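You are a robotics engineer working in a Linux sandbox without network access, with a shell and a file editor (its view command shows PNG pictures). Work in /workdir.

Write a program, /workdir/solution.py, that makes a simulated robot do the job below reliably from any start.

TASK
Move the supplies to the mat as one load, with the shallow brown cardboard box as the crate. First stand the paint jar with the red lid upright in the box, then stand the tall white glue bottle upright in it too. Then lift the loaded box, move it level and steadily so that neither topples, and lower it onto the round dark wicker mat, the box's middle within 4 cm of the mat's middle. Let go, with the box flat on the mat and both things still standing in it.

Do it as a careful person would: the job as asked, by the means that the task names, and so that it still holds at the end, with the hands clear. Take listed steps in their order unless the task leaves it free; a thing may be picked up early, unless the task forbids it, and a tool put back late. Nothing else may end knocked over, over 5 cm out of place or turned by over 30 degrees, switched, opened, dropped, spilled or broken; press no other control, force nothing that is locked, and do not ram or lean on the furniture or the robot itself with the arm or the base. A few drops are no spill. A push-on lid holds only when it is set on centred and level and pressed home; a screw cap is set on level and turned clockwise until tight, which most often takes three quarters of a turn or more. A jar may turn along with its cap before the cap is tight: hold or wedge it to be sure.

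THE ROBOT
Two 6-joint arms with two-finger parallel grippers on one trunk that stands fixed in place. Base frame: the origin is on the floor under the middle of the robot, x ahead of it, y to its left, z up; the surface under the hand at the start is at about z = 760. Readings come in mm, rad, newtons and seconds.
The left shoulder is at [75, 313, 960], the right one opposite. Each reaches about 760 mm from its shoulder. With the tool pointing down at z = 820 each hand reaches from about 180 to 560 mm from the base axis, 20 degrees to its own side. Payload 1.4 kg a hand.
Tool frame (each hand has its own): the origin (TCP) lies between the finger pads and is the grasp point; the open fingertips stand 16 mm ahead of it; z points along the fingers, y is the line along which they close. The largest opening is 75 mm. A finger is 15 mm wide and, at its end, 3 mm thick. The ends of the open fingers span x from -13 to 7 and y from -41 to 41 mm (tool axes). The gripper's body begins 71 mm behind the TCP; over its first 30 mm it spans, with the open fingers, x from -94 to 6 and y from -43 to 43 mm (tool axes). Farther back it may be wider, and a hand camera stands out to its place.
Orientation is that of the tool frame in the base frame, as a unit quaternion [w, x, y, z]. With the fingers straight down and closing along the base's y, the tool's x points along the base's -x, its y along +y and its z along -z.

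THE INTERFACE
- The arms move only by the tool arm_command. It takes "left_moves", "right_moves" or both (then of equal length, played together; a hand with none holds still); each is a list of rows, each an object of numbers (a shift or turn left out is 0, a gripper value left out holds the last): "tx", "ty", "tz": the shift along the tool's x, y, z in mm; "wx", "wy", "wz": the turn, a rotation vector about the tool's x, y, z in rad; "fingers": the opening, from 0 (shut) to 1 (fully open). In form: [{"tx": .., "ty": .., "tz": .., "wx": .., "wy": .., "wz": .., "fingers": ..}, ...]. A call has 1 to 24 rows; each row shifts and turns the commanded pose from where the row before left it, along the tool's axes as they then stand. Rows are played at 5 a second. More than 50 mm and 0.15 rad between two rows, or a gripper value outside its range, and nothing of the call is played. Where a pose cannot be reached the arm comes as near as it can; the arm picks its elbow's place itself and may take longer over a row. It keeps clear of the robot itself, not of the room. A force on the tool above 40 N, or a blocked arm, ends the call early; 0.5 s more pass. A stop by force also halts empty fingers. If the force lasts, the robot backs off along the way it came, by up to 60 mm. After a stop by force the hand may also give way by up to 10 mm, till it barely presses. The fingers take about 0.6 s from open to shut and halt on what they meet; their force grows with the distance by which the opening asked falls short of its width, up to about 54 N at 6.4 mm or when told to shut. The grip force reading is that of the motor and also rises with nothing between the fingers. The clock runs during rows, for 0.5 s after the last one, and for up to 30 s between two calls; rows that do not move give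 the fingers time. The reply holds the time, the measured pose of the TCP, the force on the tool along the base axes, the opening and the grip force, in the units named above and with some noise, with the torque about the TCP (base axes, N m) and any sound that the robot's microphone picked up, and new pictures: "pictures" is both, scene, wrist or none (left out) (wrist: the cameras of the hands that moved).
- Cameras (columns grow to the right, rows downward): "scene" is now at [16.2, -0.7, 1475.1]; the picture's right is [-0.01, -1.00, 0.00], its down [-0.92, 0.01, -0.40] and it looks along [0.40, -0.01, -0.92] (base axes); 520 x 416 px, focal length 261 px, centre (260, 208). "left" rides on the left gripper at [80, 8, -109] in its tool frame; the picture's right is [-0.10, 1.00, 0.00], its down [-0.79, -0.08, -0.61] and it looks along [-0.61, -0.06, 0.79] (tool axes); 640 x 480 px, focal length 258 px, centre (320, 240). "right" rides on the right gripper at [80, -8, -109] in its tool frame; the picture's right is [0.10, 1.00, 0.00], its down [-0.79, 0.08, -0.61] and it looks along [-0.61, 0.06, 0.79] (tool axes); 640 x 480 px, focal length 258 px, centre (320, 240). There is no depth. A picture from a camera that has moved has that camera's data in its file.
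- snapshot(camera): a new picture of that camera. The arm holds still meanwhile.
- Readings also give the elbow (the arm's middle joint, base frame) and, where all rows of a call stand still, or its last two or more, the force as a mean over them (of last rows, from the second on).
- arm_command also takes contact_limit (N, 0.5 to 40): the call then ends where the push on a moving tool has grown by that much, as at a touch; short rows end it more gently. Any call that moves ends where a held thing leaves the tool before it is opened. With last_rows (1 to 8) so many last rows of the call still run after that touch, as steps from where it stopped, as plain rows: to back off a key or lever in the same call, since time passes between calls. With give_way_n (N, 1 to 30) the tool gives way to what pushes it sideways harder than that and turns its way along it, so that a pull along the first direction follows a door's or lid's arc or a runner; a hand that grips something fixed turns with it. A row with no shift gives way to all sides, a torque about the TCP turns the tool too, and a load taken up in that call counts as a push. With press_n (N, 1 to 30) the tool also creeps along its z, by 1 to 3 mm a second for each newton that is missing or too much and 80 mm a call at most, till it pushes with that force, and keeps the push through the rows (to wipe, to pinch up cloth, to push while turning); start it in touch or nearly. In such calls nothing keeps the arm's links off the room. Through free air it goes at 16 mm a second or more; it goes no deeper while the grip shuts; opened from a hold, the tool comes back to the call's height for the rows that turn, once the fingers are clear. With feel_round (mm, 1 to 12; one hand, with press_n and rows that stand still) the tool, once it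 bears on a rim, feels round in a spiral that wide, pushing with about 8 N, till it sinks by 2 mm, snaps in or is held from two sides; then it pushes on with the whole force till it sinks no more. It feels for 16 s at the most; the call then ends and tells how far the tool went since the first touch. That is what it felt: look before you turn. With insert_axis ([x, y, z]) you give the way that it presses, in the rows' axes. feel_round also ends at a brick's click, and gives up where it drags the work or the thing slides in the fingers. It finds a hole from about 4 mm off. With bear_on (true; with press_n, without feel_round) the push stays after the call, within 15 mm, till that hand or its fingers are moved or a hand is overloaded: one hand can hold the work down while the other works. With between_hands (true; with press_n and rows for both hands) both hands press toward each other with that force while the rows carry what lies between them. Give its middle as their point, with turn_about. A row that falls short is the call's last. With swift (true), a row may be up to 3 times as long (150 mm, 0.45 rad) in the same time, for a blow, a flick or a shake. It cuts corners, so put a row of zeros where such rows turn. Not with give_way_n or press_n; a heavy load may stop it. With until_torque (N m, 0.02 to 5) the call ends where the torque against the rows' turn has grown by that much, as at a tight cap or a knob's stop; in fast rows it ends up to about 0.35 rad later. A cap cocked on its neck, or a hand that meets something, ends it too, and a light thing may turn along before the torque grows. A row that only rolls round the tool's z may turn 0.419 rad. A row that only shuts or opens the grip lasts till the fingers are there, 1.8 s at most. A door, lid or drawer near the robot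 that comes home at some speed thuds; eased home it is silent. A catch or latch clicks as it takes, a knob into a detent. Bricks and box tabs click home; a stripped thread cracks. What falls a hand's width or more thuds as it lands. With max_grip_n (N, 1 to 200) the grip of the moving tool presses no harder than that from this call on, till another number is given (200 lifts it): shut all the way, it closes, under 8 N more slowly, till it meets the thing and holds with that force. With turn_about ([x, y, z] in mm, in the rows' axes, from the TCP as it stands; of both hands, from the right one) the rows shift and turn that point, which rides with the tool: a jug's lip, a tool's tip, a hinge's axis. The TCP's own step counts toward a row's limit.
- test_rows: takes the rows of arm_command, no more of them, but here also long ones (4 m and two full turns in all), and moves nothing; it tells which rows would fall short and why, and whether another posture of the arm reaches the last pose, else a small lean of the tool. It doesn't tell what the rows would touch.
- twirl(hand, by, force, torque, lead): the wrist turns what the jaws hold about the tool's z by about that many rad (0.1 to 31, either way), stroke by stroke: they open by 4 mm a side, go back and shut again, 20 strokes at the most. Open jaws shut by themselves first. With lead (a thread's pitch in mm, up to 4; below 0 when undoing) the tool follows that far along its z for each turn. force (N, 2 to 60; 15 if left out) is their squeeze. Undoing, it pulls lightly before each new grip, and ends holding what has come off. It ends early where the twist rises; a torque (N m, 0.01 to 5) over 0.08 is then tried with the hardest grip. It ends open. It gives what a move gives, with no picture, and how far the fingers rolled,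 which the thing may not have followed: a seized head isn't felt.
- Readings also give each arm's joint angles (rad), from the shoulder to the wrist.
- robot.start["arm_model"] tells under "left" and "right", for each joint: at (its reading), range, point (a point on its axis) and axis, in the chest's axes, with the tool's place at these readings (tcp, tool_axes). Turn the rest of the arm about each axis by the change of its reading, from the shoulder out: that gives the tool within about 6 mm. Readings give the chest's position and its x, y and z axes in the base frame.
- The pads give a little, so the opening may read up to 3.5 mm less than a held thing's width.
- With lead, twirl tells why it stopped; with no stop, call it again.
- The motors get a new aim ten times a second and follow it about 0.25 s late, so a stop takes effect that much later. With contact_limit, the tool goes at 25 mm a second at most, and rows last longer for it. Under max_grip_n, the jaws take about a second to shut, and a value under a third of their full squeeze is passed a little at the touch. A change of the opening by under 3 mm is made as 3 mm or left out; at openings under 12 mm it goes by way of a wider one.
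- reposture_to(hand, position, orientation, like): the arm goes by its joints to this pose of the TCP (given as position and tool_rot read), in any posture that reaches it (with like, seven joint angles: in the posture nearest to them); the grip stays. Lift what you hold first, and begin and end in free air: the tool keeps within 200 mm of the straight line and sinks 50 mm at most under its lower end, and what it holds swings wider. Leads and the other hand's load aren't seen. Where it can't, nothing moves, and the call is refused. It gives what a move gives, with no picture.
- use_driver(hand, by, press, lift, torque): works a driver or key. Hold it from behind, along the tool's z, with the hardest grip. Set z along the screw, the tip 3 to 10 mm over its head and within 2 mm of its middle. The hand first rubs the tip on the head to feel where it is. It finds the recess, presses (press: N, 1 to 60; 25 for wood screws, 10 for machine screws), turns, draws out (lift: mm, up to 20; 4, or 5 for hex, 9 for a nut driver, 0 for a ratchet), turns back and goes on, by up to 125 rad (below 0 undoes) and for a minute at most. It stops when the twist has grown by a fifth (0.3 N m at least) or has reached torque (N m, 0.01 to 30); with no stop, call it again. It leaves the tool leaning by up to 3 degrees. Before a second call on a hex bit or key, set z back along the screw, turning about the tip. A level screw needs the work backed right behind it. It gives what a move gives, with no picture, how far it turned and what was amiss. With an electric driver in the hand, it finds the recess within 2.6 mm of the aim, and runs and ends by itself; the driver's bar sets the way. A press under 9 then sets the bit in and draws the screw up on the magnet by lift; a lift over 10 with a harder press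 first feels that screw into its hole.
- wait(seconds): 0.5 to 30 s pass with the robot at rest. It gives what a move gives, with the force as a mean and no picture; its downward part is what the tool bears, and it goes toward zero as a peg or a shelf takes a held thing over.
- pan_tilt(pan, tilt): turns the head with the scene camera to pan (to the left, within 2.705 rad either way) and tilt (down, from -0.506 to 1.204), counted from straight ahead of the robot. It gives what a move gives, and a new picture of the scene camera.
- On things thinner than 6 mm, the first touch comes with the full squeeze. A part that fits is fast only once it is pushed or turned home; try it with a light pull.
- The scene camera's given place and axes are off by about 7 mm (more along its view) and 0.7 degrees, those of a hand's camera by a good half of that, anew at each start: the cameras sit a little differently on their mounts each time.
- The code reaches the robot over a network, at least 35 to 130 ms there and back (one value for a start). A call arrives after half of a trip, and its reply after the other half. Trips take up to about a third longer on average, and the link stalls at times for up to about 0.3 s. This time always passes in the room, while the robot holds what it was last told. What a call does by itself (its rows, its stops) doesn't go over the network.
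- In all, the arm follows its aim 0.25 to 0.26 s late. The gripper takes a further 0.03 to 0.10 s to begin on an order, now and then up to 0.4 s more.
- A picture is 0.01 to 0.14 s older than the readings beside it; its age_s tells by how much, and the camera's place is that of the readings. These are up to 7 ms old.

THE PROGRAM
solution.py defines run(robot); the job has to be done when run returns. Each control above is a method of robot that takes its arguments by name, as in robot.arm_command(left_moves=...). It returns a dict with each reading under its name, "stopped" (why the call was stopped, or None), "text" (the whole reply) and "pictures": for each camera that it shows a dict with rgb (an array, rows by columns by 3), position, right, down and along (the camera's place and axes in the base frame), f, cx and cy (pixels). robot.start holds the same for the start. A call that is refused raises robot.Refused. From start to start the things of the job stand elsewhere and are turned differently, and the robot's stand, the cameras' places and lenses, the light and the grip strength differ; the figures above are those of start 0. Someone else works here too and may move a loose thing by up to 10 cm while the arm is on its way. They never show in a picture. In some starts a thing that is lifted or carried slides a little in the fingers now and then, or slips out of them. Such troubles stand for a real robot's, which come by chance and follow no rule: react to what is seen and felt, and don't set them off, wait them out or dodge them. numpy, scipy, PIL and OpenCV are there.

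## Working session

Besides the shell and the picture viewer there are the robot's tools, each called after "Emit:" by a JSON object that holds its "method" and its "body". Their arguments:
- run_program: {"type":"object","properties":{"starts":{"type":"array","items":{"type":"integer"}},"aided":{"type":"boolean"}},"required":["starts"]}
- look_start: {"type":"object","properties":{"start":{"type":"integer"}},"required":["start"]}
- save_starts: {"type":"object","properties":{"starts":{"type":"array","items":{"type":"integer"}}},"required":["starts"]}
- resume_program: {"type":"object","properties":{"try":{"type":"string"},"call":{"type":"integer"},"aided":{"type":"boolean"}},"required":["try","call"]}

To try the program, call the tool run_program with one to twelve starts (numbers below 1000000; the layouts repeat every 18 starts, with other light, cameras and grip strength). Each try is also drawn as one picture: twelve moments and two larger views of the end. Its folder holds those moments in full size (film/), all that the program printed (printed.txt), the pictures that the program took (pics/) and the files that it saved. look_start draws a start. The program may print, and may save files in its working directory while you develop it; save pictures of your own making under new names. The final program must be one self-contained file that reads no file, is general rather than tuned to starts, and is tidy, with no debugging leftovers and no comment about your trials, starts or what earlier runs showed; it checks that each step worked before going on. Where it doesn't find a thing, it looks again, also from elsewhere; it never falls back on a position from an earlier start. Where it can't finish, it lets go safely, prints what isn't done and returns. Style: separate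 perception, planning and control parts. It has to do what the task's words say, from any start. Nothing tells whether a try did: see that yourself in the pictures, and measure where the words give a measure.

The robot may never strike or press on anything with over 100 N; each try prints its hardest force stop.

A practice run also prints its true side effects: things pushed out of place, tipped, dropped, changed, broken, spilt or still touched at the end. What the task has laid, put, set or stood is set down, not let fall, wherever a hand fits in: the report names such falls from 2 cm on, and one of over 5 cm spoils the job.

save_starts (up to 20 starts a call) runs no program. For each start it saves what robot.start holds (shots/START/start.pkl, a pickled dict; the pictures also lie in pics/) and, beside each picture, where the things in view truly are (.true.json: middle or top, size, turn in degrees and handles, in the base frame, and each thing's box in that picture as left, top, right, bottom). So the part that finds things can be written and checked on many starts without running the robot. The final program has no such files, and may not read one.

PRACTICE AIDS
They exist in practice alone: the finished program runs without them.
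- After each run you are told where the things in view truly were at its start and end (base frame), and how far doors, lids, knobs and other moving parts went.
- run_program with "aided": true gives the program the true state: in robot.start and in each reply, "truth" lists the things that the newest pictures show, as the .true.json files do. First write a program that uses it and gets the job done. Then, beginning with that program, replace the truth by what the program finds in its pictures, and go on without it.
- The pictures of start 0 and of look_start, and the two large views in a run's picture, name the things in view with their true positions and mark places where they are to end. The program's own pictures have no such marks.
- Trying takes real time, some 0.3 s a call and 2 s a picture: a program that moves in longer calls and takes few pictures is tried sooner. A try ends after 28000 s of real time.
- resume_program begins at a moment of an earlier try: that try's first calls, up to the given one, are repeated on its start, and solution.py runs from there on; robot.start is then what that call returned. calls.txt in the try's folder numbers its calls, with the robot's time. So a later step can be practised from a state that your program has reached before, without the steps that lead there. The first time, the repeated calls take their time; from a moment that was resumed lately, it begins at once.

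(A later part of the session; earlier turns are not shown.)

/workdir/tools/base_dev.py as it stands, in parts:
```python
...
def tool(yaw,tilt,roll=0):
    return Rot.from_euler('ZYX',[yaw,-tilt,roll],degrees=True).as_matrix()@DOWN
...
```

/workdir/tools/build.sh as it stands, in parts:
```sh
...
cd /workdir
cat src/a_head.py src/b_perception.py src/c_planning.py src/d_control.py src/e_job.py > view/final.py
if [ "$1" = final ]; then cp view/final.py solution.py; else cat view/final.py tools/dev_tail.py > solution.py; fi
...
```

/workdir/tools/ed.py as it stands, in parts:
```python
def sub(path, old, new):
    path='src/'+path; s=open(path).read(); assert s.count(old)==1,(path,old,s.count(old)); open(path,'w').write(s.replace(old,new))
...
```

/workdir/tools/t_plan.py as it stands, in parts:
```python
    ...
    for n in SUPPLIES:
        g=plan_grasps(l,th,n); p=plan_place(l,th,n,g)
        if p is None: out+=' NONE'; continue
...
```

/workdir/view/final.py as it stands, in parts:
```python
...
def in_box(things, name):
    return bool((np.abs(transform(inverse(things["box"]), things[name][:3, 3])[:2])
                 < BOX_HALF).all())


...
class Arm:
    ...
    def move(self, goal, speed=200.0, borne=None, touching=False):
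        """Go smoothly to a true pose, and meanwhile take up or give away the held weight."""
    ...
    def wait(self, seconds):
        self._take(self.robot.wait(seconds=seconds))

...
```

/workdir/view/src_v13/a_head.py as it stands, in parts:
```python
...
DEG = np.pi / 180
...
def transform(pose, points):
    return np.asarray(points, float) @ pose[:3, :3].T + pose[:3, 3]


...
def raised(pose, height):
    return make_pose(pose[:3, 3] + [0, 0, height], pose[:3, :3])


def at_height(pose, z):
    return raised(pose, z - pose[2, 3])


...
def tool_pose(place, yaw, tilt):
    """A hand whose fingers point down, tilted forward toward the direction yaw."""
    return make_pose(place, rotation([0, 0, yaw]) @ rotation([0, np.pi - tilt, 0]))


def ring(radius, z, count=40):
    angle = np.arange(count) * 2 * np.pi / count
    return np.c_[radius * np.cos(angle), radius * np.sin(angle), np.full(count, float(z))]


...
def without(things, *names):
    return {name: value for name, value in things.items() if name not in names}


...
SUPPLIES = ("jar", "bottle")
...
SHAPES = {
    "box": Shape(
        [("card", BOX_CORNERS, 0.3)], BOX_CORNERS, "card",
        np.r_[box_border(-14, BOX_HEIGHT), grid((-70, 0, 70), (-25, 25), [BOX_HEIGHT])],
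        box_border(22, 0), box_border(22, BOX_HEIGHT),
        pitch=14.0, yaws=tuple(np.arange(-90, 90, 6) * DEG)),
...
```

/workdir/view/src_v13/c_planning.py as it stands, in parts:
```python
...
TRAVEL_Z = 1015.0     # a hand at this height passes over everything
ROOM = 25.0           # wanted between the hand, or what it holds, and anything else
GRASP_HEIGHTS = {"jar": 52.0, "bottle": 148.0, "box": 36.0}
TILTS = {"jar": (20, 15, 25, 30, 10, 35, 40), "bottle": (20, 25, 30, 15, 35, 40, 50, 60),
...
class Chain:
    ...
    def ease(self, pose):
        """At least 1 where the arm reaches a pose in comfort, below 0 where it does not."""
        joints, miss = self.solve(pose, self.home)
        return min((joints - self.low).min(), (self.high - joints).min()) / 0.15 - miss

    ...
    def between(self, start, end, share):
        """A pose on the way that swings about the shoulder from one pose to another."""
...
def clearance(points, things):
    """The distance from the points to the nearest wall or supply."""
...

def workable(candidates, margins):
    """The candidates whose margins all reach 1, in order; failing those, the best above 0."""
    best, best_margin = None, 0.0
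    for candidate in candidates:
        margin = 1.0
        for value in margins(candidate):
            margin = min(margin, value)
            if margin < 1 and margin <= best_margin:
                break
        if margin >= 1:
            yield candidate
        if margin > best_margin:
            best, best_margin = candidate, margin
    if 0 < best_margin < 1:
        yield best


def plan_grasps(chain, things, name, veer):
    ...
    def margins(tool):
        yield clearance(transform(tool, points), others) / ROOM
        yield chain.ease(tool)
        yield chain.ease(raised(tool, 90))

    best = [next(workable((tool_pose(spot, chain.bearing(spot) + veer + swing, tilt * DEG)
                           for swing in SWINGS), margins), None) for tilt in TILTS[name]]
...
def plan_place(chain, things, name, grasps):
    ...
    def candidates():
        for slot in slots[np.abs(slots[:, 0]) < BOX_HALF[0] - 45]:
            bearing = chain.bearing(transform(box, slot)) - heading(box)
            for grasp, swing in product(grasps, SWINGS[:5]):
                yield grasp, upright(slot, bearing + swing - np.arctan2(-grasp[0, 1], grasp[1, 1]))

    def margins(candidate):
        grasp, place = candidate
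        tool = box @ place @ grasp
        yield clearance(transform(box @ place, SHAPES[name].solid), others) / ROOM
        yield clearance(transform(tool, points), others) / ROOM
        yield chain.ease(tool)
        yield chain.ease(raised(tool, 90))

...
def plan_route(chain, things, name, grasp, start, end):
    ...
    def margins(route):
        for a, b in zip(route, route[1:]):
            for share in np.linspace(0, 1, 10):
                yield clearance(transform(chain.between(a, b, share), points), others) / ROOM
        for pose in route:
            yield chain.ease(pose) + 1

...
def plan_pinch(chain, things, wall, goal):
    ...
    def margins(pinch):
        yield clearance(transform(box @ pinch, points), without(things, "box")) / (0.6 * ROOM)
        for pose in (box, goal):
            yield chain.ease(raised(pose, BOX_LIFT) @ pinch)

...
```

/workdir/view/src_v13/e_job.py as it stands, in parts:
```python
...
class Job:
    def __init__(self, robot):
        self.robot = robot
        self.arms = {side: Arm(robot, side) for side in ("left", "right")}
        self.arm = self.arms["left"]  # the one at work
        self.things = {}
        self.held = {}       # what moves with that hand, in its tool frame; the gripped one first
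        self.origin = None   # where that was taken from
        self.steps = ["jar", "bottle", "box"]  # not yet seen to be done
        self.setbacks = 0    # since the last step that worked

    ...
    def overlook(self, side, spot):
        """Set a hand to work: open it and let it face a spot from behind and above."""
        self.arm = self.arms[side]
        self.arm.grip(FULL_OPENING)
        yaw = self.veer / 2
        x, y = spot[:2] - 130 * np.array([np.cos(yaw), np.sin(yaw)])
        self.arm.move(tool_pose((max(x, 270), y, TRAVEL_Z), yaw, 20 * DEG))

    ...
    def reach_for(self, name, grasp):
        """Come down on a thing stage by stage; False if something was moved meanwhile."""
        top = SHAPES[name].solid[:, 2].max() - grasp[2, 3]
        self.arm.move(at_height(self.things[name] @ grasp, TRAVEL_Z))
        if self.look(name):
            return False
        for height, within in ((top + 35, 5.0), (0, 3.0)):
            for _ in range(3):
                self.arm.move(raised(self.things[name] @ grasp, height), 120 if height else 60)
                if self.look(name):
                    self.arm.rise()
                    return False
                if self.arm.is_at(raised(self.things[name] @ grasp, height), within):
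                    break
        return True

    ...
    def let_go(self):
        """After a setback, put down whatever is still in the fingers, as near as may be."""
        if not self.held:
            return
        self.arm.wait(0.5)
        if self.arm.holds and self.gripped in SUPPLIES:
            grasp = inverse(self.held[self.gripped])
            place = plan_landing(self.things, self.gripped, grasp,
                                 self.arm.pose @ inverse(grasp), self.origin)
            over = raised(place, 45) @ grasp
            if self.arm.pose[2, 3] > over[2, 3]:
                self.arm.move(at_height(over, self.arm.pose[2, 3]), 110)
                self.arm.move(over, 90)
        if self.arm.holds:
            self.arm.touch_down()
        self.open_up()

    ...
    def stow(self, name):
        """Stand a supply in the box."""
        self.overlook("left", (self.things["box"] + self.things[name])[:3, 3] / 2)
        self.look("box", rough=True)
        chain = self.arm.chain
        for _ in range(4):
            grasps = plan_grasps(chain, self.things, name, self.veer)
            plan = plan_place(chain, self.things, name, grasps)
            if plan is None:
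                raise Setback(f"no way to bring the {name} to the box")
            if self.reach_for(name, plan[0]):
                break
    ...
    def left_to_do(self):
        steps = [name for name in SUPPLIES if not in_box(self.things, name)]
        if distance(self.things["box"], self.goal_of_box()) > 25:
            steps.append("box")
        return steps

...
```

View /workdir/runs/014_start210/film.png

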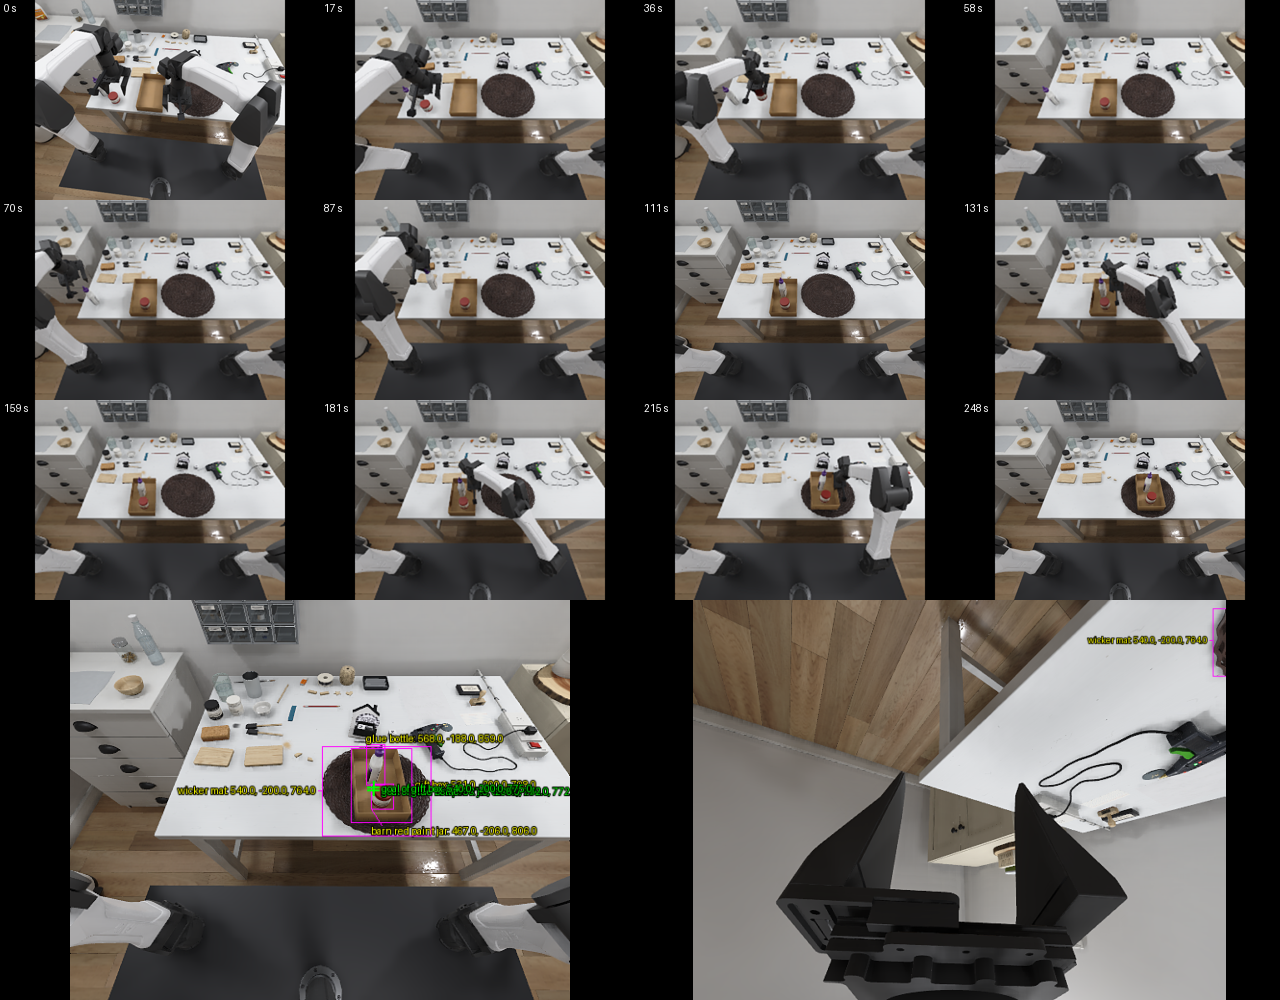

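```bash
cd /workdir && python - <<'EOF'
from PIL import Image
import numpy as np
d='runs/014_start201/pics/'
ims=[np.array(Image.open(d+n).convert('RGB').resize((640,480))) for n in ('016_left.png','020_left.png','024_scene.png','028_left.png')]
Image.fromarray(np.vstack([np.hstack(ims[:2]),np.hstack(ims[2:])])).save('view/a.png')
EOF
```

```text
(no output)
```

View /workdir/view/a.png

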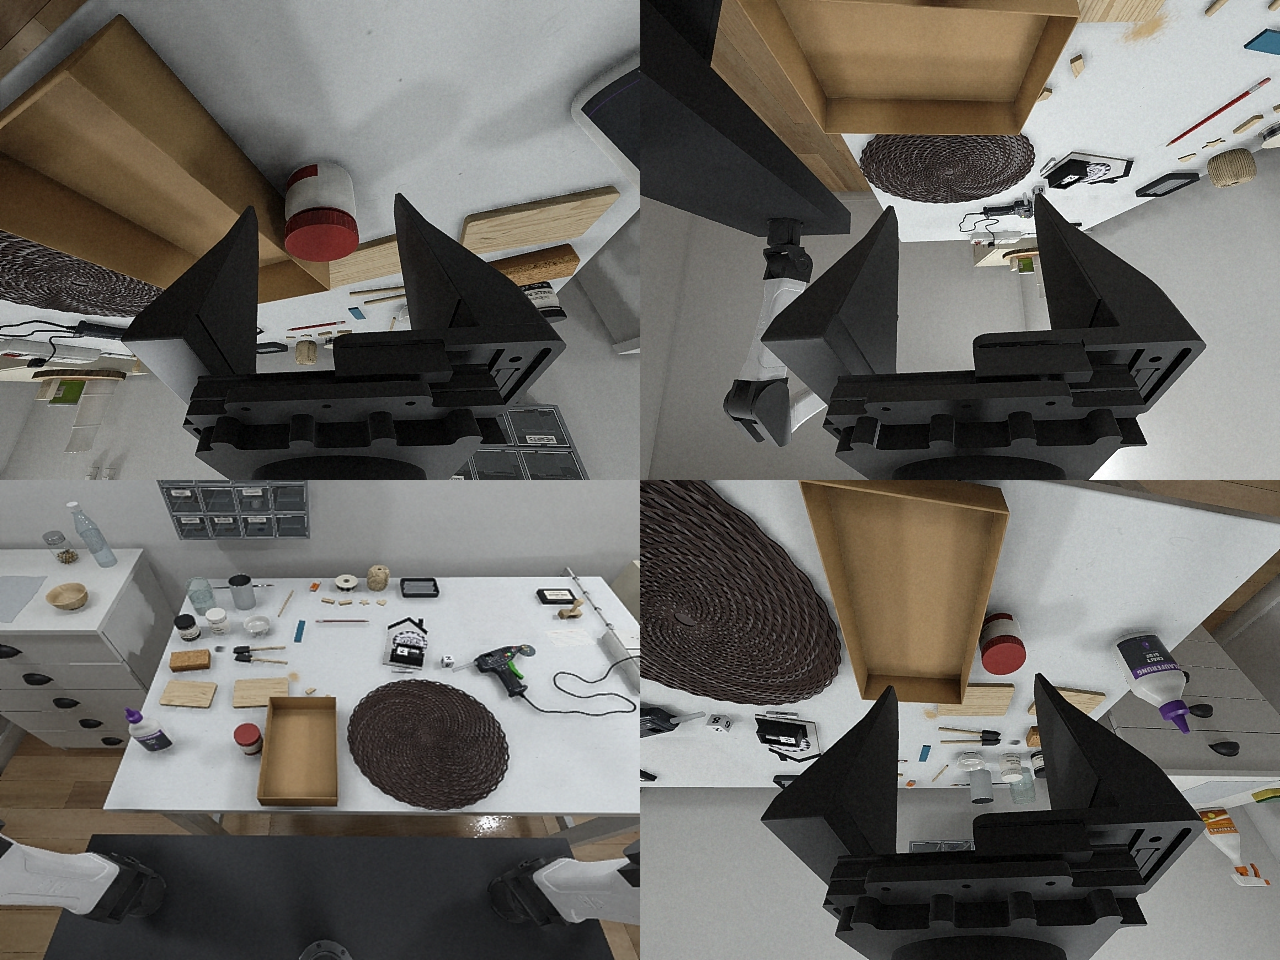

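```bash
cd /workdir && python - <<'EOF'
import sys; sys.path.insert(0,'tools')
from ed import *
A,C,E='a_head.py','c_planning.py','e_job.py'
sub(A,'''def ring(''','''def facing(tool):
    """The yaw of a hand."""
    return float(np.arctan2(-tool[0, 1], tool[1, 1]))


def ring(''')
sub(C,'bearing + swing - np.arctan2(-grasp[0, 1], grasp[1, 1])','bearing + swing - facing(grasp)')
sub(C,'''ROOM = 25.0           # wanted between the hand, or what it holds, and anything else
''','''LOOK_TILT = 20 * DEG  # a hand at this tilt sees what is under it and ahead
ROOM = 25.0           # wanted between the hand, or what it holds, and anything else ...
LEAST_ROOM = 5.0      # ... and needed
''')
sub(C,'''def workable(''','''def room(points, things, wanted=ROOM):
    """At least 1 where the points have the room that is wanted, below 0 where they may touch."""
    return (clearance(points, things) - LEAST_ROOM) / (wanted - LEAST_ROOM)


def workable(''')
sub(C,'''        yield clearance(transform(tool, points), others) / ROOM
        yield chain.ease(tool)
        yield chain.ease(raised(tool, 90))

    best''','''        yield room(transform(tool, points), others)
        yield chain.ease(tool)
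        yield chain.ease(raised(tool, 90))

    best''')
sub(C,'yield clearance(transform(box @ place, SHAPES[name].solid), others) / ROOM','yield room(transform(box @ place, SHAPES[name].solid), others)')
sub(C,'yield clearance(transform(tool, points), others) / ROOM','yield room(transform(tool, points), others)')
sub(C,'yield clearance(transform(chain.between(a, b, share), points), others) / ROOM','yield room(transform(chain.between(a, b, share), points), others)')
sub(C,'yield clearance(transform(box @ pinch, points), without(things, "box")) / (0.6 * ROOM)','yield room(transform(box @ pinch, points), without(things, "box"), 0.6 * ROOM)')
sub(E,'yaw, 20 * DEG))','yaw, LOOK_TILT))')
sub(E,'''        self.arm.move(at_height(self.things[name] @ grasp, TRAVEL_Z))
''','''        tool = self.things[name] @ grasp
        self.arm.move(tool_pose((*tool[:2, 3], TRAVEL_Z), facing(tool), LOOK_TILT))
''')
sub(E,'''        self.setbacks = 0    # since''','''        self.strayed = set()  # supplies that left the fingers elsewhere than planned
        self.setbacks = 0    # since''')
sub(E,'''        self.arm.wait(0.5)
''','''        self.strayed.add(self.gripped)
        self.arm.wait(0.5)
''')
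sub(E,'''        """Stand a supply in the box."""
''','''        """Stand a supply in the box."""
        self.strayed.discard(name)
''')
sub(E,'steps = [name for name in SUPPLIES if not in_box(self.things, name)]','steps = [name for name in SUPPLIES if name in self.strayed or not in_box(self.things, name)]')
EOF
tools/build.sh; sed -i 's/plan_grasps(l,th,n)/plan_grasps(l,th,n,0)/' tools/t_plan.py; python tools/t_plan.py | cut -c1-170 | head -6; python tools/t_moved.py jar 3
```

```text
1205 view/final.py
 0 | jar yaw  -14 tilt 20 cl 45 -> [-60.  -8.] yaw  -43 z 90 sw 0 | bottle yaw    9 tilt 20 cl 231 -> [ 42.  14.] yaw  -34 z 90 sw 0 | pinch -0 tilt 25 e 7.1 7.5 cl 17 0.
 1 | jar yaw    7 tilt 20 cl 29 -> [-60.  -8.] yaw  -34 z 90 sw 0 | bottle yaw    2 tilt 30 cl 146 -> [ 42.  14.] yaw  -26 z 90 sw 0 | pinch -0 tilt 25 e 6.0 7.2 cl 17 0.
 2 | jar yaw  -14 tilt 20 cl 29 -> [-60.  -8.] yaw  -38 z 90 sw 0 | bottle yaw   12 tilt 25 cl 205 -> [ 42.  14.] yaw  -28 z 90 sw 0 | pinch -0 tilt 25 e 6.7 7.8 cl 17 0.
 3 | jar yaw  -17 tilt 20 cl 29 -> [-60.  -8.] yaw  -43 z 90 sw 0 | bottle yaw   18 tilt 20 cl 240 -> [ 42.  14.] yaw  -31 z 90 sw 0 | pinch -0 tilt 25 e 7.2 6.1 cl 17 0.
 4 | jar yaw  -11 tilt 20 cl 75 -> [-60.  -8.] yaw  -43 z 90 sw 0 | bottle yaw    8 tilt 25 cl 230 -> [ 42.  14.] yaw  -33 z 90 sw 0 | pinch -0 tilt 25 e 7.4 7.8 cl 17 0.
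 5 | jar yaw  -19 tilt 20 cl 44 -> [-60.  -8.] yaw  -39 z 90 sw 0 | bottle yaw    0 tilt 35 cl 184 -> [ 42.  14.] yaw  -30 z 90 sw 0 | pinch -0 tilt 25 e 6.8 7.0 cl 17 0.
jar 0 of 54 tmax 0.5
```

Emit:
{"method": "run_program", "body": {"starts": [201,203,207,39,40,41,42,43,44,45,46,47], "aided": true}}

```text
start 201: the program ran to its end; ended at 200 s after 101 calls; force stops 0; side effects: none; picture: runs/015_start201/film.png
truly, at the start (base frame, mm): barn red paint jar middle [339.0, 217.0, 794.0], turned 11.0 degrees; gift box top [390.0, 60.0, 764.0], turned 0.0 degrees; glue bottle middle [411.0, 412.0, 847.0], turned -71.0 degrees; gift box middle [390.0, 60.0, 790.0], turned 0.0 degrees; wicker mat middle [440.0, -250.0, 764.0], turned -90.0 degrees; blank plaque middle [585.0, 180.0, 766.0], turned -86.0 degrees; rough plaque middle [580.0, 380.0, 766.0], turned -95.0 degrees; wood offcut middle [595.0, 43.0, 764.0], turned -50.0 degrees
truly, at the end (base frame, mm): barn red paint jar middle [377.0, -256.0, 806.0], turned 47.0 degrees; gift box top [434.0, -247.0, 772.0], turned 0.0 degrees; glue bottle middle [471.0, -232.0, 859.0], turned -121.0 degrees; gift box middle [434.0, -247.0, 798.0], turned 0.0 degrees; wicker mat middle [440.0, -250.0, 764.0], turned -90.0 degrees
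truly, parts that move: loaded glue stick slides from 0 (shut) to 126 (open) mm: 0 at the start, 0 to 0 on the way, 0 at the end; glue gun trigger turns from 0 (shut) to 17 (open) degrees: -0 at the start, -0 to -0 on the way, -0 at the end
Done: the box is on the mat, and the jar and the bottle stand in it.

start 203: the program ran to its end; ended at 196 s after 106 calls; force stops 0; side effects: none; picture: runs/015_start203/film.png
truly, at the start (base frame, mm): barn red paint jar middle [399.0, 185.0, 794.0], turned 125.0 degrees; gift box top [490.0, 10.0, 764.0], turned 0.0 degrees; glue bottle middle [452.0, 303.0, 847.0], turned -68.0 degrees; gift box middle [490.0, 10.0, 790.0], turned 0.0 degrees; wicker mat middle [540.0, -300.0, 764.0], turned -90.0 degrees; blank plaque middle [685.0, 130.0, 766.0], turned -86.0 degrees; rough plaque middle [680.0, 330.0, 766.0], turned -95.0 degrees
truly, at the end (base frame, mm): barn red paint jar middle [466.0, -302.0, 806.0], turned 104.0 degrees; gift box top [529.0, -298.0, 772.0], turned -1.0 degrees; glue bottle middle [572.0, -287.0, 859.0], turned -97.0 degrees; gift box middle [529.0, -298.0, 798.0], turned -1.0 degrees; wicker mat middle [540.0, -300.0, 764.0], turned -90.0 degrees
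truly, parts that move: loaded glue stick slides from 0 (shut) to 126 (open) mm: 0 at the start, 0 to 0 on the way, 0 at the end; glue gun trigger turns from 0 (shut) to 17 (open) degrees: -0 at the start, -0 to -0 on the way, -0 at the end
Done: the box is on the mat, and the jar and the bottle stand in it.

start 207: the program ran to its end; ended at 251 s after 128 calls; force stops 0; side effects: none; picture: runs/015_start207/film.png
truly, at the start (base frame, mm): barn red paint jar middle [339.0, 250.0, 794.0], turned 101.0 degrees; gift box top [420.0, 105.0, 764.0], turned 177.0 degrees; glue bottle middle [497.0, 376.0, 847.0], turned -33.0 degrees; gift box middle [420.0, 105.0, 790.0], turned 177.0 degrees; wicker mat middle [490.0, -200.0, 764.0], turned -90.0 degrees; blank plaque middle [635.0, 230.0, 766.0], turned -86.0 degrees; wood offcut middle [645.0, 93.0, 764.0], turned -50.0 degrees
truly, at the end (base frame, mm): barn red paint jar middle [426.0, -208.0, 806.0], turned 163.0 degrees; gift box top [488.0, -206.0, 772.0], turned 178.0 degrees; glue bottle middle [528.0, -190.0, 859.0], turned -61.0 degrees; gift box middle [488.0, -206.0, 798.0], turned 178.0 degrees; wicker mat middle [490.0, -200.0, 764.0], turned -90.0 degrees
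truly, parts that move: loaded glue stick slides from 0 (shut) to 126 (open) mm: 0 at the start, 0 to 0 on the way, 0 at the end; glue gun trigger turns from 0 (shut) to 17 (open) degrees: -0 at the start, -0 to -0 on the way, -0 at the end
Setback: the box has slid down to the fingertips
Done: the box is on the mat, and the jar and the bottle stand in it.

start 39: the program ran to its end; ended at 200 s after 111 calls; force stops 0; side effects: none; picture: runs/015_start39/film.png
truly, at the start (base frame, mm): barn red paint jar middle [339.0, 217.0, 794.0], turned 11.0 degrees; gift box top [390.0, 60.0, 764.0], turned 0.0 degrees; glue bottle middle [411.0, 412.0, 847.0], turned -71.0 degrees; gift box middle [390.0, 60.0, 790.0], turned 0.0 degrees; wicker mat middle [440.0, -250.0, 764.0], turned -90.0 degrees; blank plaque middle [585.0, 180.0, 766.0], turned -86.0 degrees; rough plaque middle [580.0, 380.0, 766.0], turned -95.0 degrees
truly, at the end (base frame, mm): barn red paint jar middle [373.0, -255.0, 806.0], turned -20.0 degrees; gift box top [434.0, -249.0, 772.0], turned -1.0 degrees; glue bottle middle [472.0, -234.0, 859.0], turned -123.0 degrees; gift box middle [434.0, -249.0, 798.0], turned -1.0 degrees; wicker mat middle [440.0, -250.0, 764.0], turned -90.0 degrees
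truly, parts that move: loaded glue stick slides from 0 (shut) to 126 (open) mm: 0 at the start, 0 to 0 on the way, 0 at the end; glue gun trigger turns from 0 (shut) to 17 (open) degrees: -0 at the start, -0 to -0 on the way, -0 at the end
Done: the box is on the mat, and the jar and the bottle stand in it.

start 40: the program ran to its end; ended at 196 s after 106 calls; force stops 0; side effects: none; picture: runs/015_start40/film.png
truly, at the start (base frame, mm): barn red paint jar middle [316.0, 252.0, 794.0], turned 10.0 degrees; gift box top [440.0, 10.0, 764.0], turned 0.0 degrees; glue bottle middle [452.0, 352.0, 847.0], turned 114.0 degrees; gift box middle [440.0, 10.0, 790.0], turned 0.0 degrees; wicker mat middle [490.0, -300.0, 764.0], turned -90.0 degrees; blank plaque middle [635.0, 130.0, 766.0], turned -86.0 degrees; rough plaque middle [630.0, 330.0, 766.0], turned -95.0 degrees
truly, at the end (base frame, mm): barn red paint jar middle [414.0, -304.0, 806.0], turned -22.0 degrees; gift box top [476.0, -297.0, 772.0], turned -1.0 degrees; glue bottle middle [513.0, -284.0, 859.0], turned 72.0 degrees; gift box middle [476.0, -297.0, 798.0], turned -1.0 degrees; wicker mat middle [490.0, -300.0, 764.0], turned -90.0 degrees
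truly, parts that move: loaded glue stick slides from 0 (shut) to 126 (open) mm: 0 at the start, 0 to 0 on the way, 0 at the end; glue gun trigger turns from 0 (shut) to 17 (open) degrees: -0 at the start, -0 to -0 on the way, -0 at the end
Done: the box is on the mat, and the jar and the bottle stand in it.

start 41: the program ran to its end; ended at 195 s after 108 calls; force stops 0; side effects: none; picture: runs/015_start41/film.png
truly, at the start (base frame, mm): barn red paint jar middle [399.0, 185.0, 794.0], turned 125.0 degrees; gift box top [490.0, 10.0, 764.0], turned 0.0 degrees; glue bottle middle [452.0, 303.0, 847.0], turned -68.0 degrees; gift box middle [490.0, 10.0, 790.0], turned 0.0 degrees; wicker mat middle [540.0, -300.0, 764.0], turned -90.0 degrees; blank plaque middle [685.0, 130.0, 766.0], turned -86.0 degrees
truly, at the end (base frame, mm): barn red paint jar middle [467.0, -305.0, 806.0], turned 103.0 degrees; gift box top [528.0, -300.0, 772.0], turned -1.0 degrees; glue bottle middle [570.0, -288.0, 859.0], turned -96.0 degrees; gift box middle [528.0, -300.0, 798.0], turned -1.0 degrees; wicker mat middle [540.0, -300.0, 764.0], turned -90.0 degrees
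truly, parts that move: loaded glue stick slides from 0 (shut) to 126 (open) mm: 0 at the start, 0 to 0 on the way, 0 at the end; glue gun trigger turns from 0 (shut) to 17 (open) degrees: -0 at the start, -0 to -0 on the way, -0 at the end
Done: the box is on the mat, and the jar and the bottle stand in it.

start 42: the program ran to its end; ended at 201 s after 116 calls; force stops 0; side effects: none; picture: runs/015_start42/film.png
truly, at the start (base frame, mm): barn red paint jar middle [412.0, 222.0, 794.0], turned 65.0 degrees; gift box top [440.0, 10.0, 764.0], turned 0.0 degrees; glue bottle middle [506.0, 174.0, 847.0], turned 40.0 degrees; gift box middle [440.0, 10.0, 790.0], turned 0.0 degrees; wicker mat middle [490.0, -300.0, 764.0], turned -90.0 degrees; wood offcut middle [645.0, -7.0, 764.0], turned -50.0 degrees
truly, at the end (base frame, mm): barn red paint jar middle [417.0, -306.0, 806.0], turned 33.0 degrees; gift box top [478.0, -299.0, 772.0], turned -1.0 degrees; glue bottle middle [514.0, -283.0, 859.0], turned 22.0 degrees; gift box middle [478.0, -299.0, 798.0], turned -1.0 degrees; wicker mat middle [490.0, -300.0, 764.0], turned -90.0 degrees
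truly, parts that move: loaded glue stick slides from 0 (shut) to 126 (open) mm: 0 at the start, 0 to 0 on the way, 0 at the end; glue gun trigger turns from 0 (shut) to 17 (open) degrees: -0 at the start, -0 to -0 on the way, -0 at the end
Done: the box is on the mat, and the jar and the bottle stand in it.

start 43: the program ran to its end; ended at 201 s after 107 calls; force stops 0; side effects: none; picture: runs/015_start43/film.png
truly, at the start (base frame, mm): barn red paint jar middle [536.0, 254.0, 794.0], turned -39.0 degrees; gift box top [490.0, 60.0, 764.0], turned 0.0 degrees; glue bottle middle [498.0, 359.0, 847.0], turned 20.0 degrees; gift box middle [490.0, 60.0, 790.0], turned 0.0 degrees; wicker mat middle [540.0, -250.0, 764.0], turned -90.0 degrees
truly, at the end (base frame, mm): barn red paint jar middle [465.0, -255.0, 806.0], turned -98.0 degrees; gift box top [529.0, -248.0, 772.0], turned -1.0 degrees; glue bottle middle [567.0, -235.0, 859.0], turned -15.0 degrees; gift box middle [529.0, -248.0, 798.0], turned -1.0 degrees; wicker mat middle [540.0, -250.0, 764.0], turned -90.0 degrees
truly, parts that move: loaded glue stick slides from 0 (shut) to 126 (open) mm: 0 at the start, 0 to 0 on the way, 0 at the end; glue gun trigger turns from 0 (shut) to 17 (open) degrees: -0 at the start, -0 to -0 on the way, -0 at the end
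Done: the box is on the mat, and the jar and the bottle stand in it.

start 44: the program ran to its end; ended at 289 s after 162 calls; force stops 0; side effects: none; picture: runs/015_start44/film.png
truly, at the start (base frame, mm): barn red paint jar middle [412.0, 253.0, 794.0], turned -79.0 degrees; gift box top [440.0, 110.0, 764.0], turned 0.0 degrees; glue bottle middle [490.0, 408.0, 847.0], turned 35.0 degrees; gift box middle [440.0, 110.0, 790.0], turned 0.0 degrees; wicker mat middle [490.0, -200.0, 764.0], turned -90.0 degrees; blank plaque middle [635.0, 230.0, 766.0], turned -86.0 degrees; rough plaque middle [630.0, 430.0, 766.0], turned -95.0 degrees
truly, at the end (base frame, mm): barn red paint jar middle [416.0, -205.0, 806.0], turned -27.0 degrees; gift box top [478.0, -200.0, 772.0], turned 0.0 degrees; glue bottle middle [516.0, -186.0, 859.0], turned -2.0 degrees; gift box middle [478.0, -200.0, 798.0], turned 0.0 degrees; wicker mat middle [490.0, -200.0, 764.0], turned -90.0 degrees
truly, parts that move: loaded glue stick slides from 0 (shut) to 126 (open) mm: 0 at the start, 0 to 0 on the way, 0 at the end; glue gun trigger turns from 0 (shut) to 17 (open) degrees: -0 at the start, -0 to -0 on the way, -0 at the end
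Setback: the jar has slid down to the fingertips
Setback: stopped in row 7 (left hand): the held thing left the tool
Done: the box is on the mat, and the jar and the bottle stand in it.

start 45: the program ran to its end; ended at 217 s after 115 calls; force stops 0; side effects: none; picture: runs/015_start45/film.png
truly, at the start (base frame, mm): barn red paint jar middle [339.0, 250.0, 794.0], turned 101.0 degrees; gift box top [420.0, 105.0, 764.0], turned 177.0 degrees; glue bottle middle [497.0, 376.0, 847.0], turned -33.0 degrees; gift box middle [420.0, 105.0, 790.0], turned 177.0 degrees; wicker mat middle [490.0, -200.0, 764.0], turned -90.0 degrees; blank plaque middle [635.0, 230.0, 766.0], turned -86.0 degrees; wood offcut middle [645.0, 93.0, 764.0], turned -50.0 degrees; rough plaque middle [630.0, 430.0, 766.0], turned -95.0 degrees
truly, at the end (base frame, mm): barn red paint jar middle [420.0, -200.0, 806.0], turned 69.0 degrees; gift box top [485.0, -199.0, 772.0], turned 176.0 degrees; glue bottle middle [520.0, -187.0, 859.0], turned -67.0 degrees; gift box middle [485.0, -199.0, 798.0], turned 176.0 degrees; wicker mat middle [490.0, -200.0, 764.0], turned -90.0 degrees
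truly, parts that move: loaded glue stick slides from 0 (shut) to 126 (open) mm: 0 at the start, 0 to 0 on the way, 0 at the end; glue gun trigger turns from 0 (shut) to 17 (open) degrees: -0 at the start, -0 to -0 on the way, -0 at the end
Done: the box is on the mat, and the jar and the bottle stand in it.

start 46: the program ran to its end; ended at 192 s after 105 calls; force stops 0; side effects: none; picture: runs/015_start46/film.png
truly, at the start (base frame, mm): barn red paint jar middle [373.0, 259.0, 794.0], turned 44.0 degrees; gift box top [440.0, 110.0, 764.0], turned 0.0 degrees; glue bottle middle [325.0, 395.0, 847.0], turned -170.0 degrees; gift box middle [440.0, 110.0, 790.0], turned 0.0 degrees; wicker mat middle [490.0, -200.0, 764.0], turned -90.0 degrees; blank plaque middle [635.0, 230.0, 766.0], turned -86.0 degrees
truly, at the end (base frame, mm): barn red paint jar middle [414.0, -209.0, 806.0], turned 30.0 degrees; gift box top [477.0, -200.0, 772.0], turned -1.0 degrees; glue bottle middle [508.0, -186.0, 859.0], turned 143.0 degrees; gift box middle [477.0, -200.0, 798.0], turned -1.0 degrees; wicker mat middle [490.0, -200.0, 764.0], turned -90.0 degrees
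truly, parts that move: loaded glue stick slides from 0 (shut) to 126 (open) mm: 0 at the start, 0 to 0 on the way, 0 at the end; glue gun trigger turns from 0 (shut) to 17 (open) degrees: -0 at the start, -0 to -0 on the way, -0 at the end
Done: the box is on the mat, and the jar and the bottle stand in it.

start 47: the program ran to its end; ended at 199 s after 108 calls; force stops 0; side effects: none; picture: runs/015_start47/film.png
truly, at the start (base frame, mm): barn red paint jar middle [417.0, 308.0, 794.0], turned -33.0 degrees; gift box top [353.0, 133.0, 764.0], turned -1.0 degrees; glue bottle middle [320.0, 439.0, 847.0], turned -171.0 degrees; gift box middle [353.0, 133.0, 790.0], turned -1.0 degrees; wicker mat middle [440.0, -200.0, 764.0], turned -90.0 degrees; wood offcut middle [569.0, 41.0, 764.0], turned -105.0 degrees; wood offcut middle [595.0, 93.0, 764.0], turned -50.0 degrees; blank plaque middle [585.0, 230.0, 766.0], turned -86.0 degrees
truly, at the end (base frame, mm): barn red paint jar middle [377.0, -201.0, 806.0], turned -73.0 degrees; gift box top [442.0, -196.0, 772.0], turned 0.0 degrees; glue bottle middle [486.0, -182.0, 859.0], turned 130.0 degrees; gift box middle [442.0, -196.0, 798.0], turned 0.0 degrees; wicker mat middle [440.0, -200.0, 764.0], turned -90.0 degrees
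truly, parts that move: loaded glue stick slides from 0 (shut) to 126 (open) mm: 0 at the start, 0 to 0 on the way, 0 at the end; glue gun trigger turns from 0 (shut) to 17 (open) degrees: -0 at the start, -0 to -0 on the way, -0 at the end
Done: the box is on the mat, and the jar and the bottle stand in it.
```

```bash
cd /workdir && ls && ls runs | tail -20 && wc -l src/*.py && cat tools/build.sh
```

```text
__pycache__
pics
runs
shots
solution.py
src
start0
tools
view
014_start204
014_start205
014_start206
014_start207
014_start208
014_start209
014_start210
014_start211
015_start201
015_start203
015_start207
015_start39
015_start40
015_start41
015_start42
015_start43
015_start44
015_start45
015_start46
015_start47
  179 src/a_head.py
  351 src/b_perception.py
  230 src/c_planning.py
  149 src/d_control.py
  296 src/e_job.py
 1205 total
#!/bin/bash
cd /workdir
cat src/a_head.py src/b_perception.py src/c_planning.py src/d_control.py src/e_job.py > view/final.py
if [ "$1" = final ]; then cp view/final.py solution.py; else cat view/final.py tools/dev_tail.py > solution.py; fi
python -m py_compile solution.py && wc -l view/final.py
```

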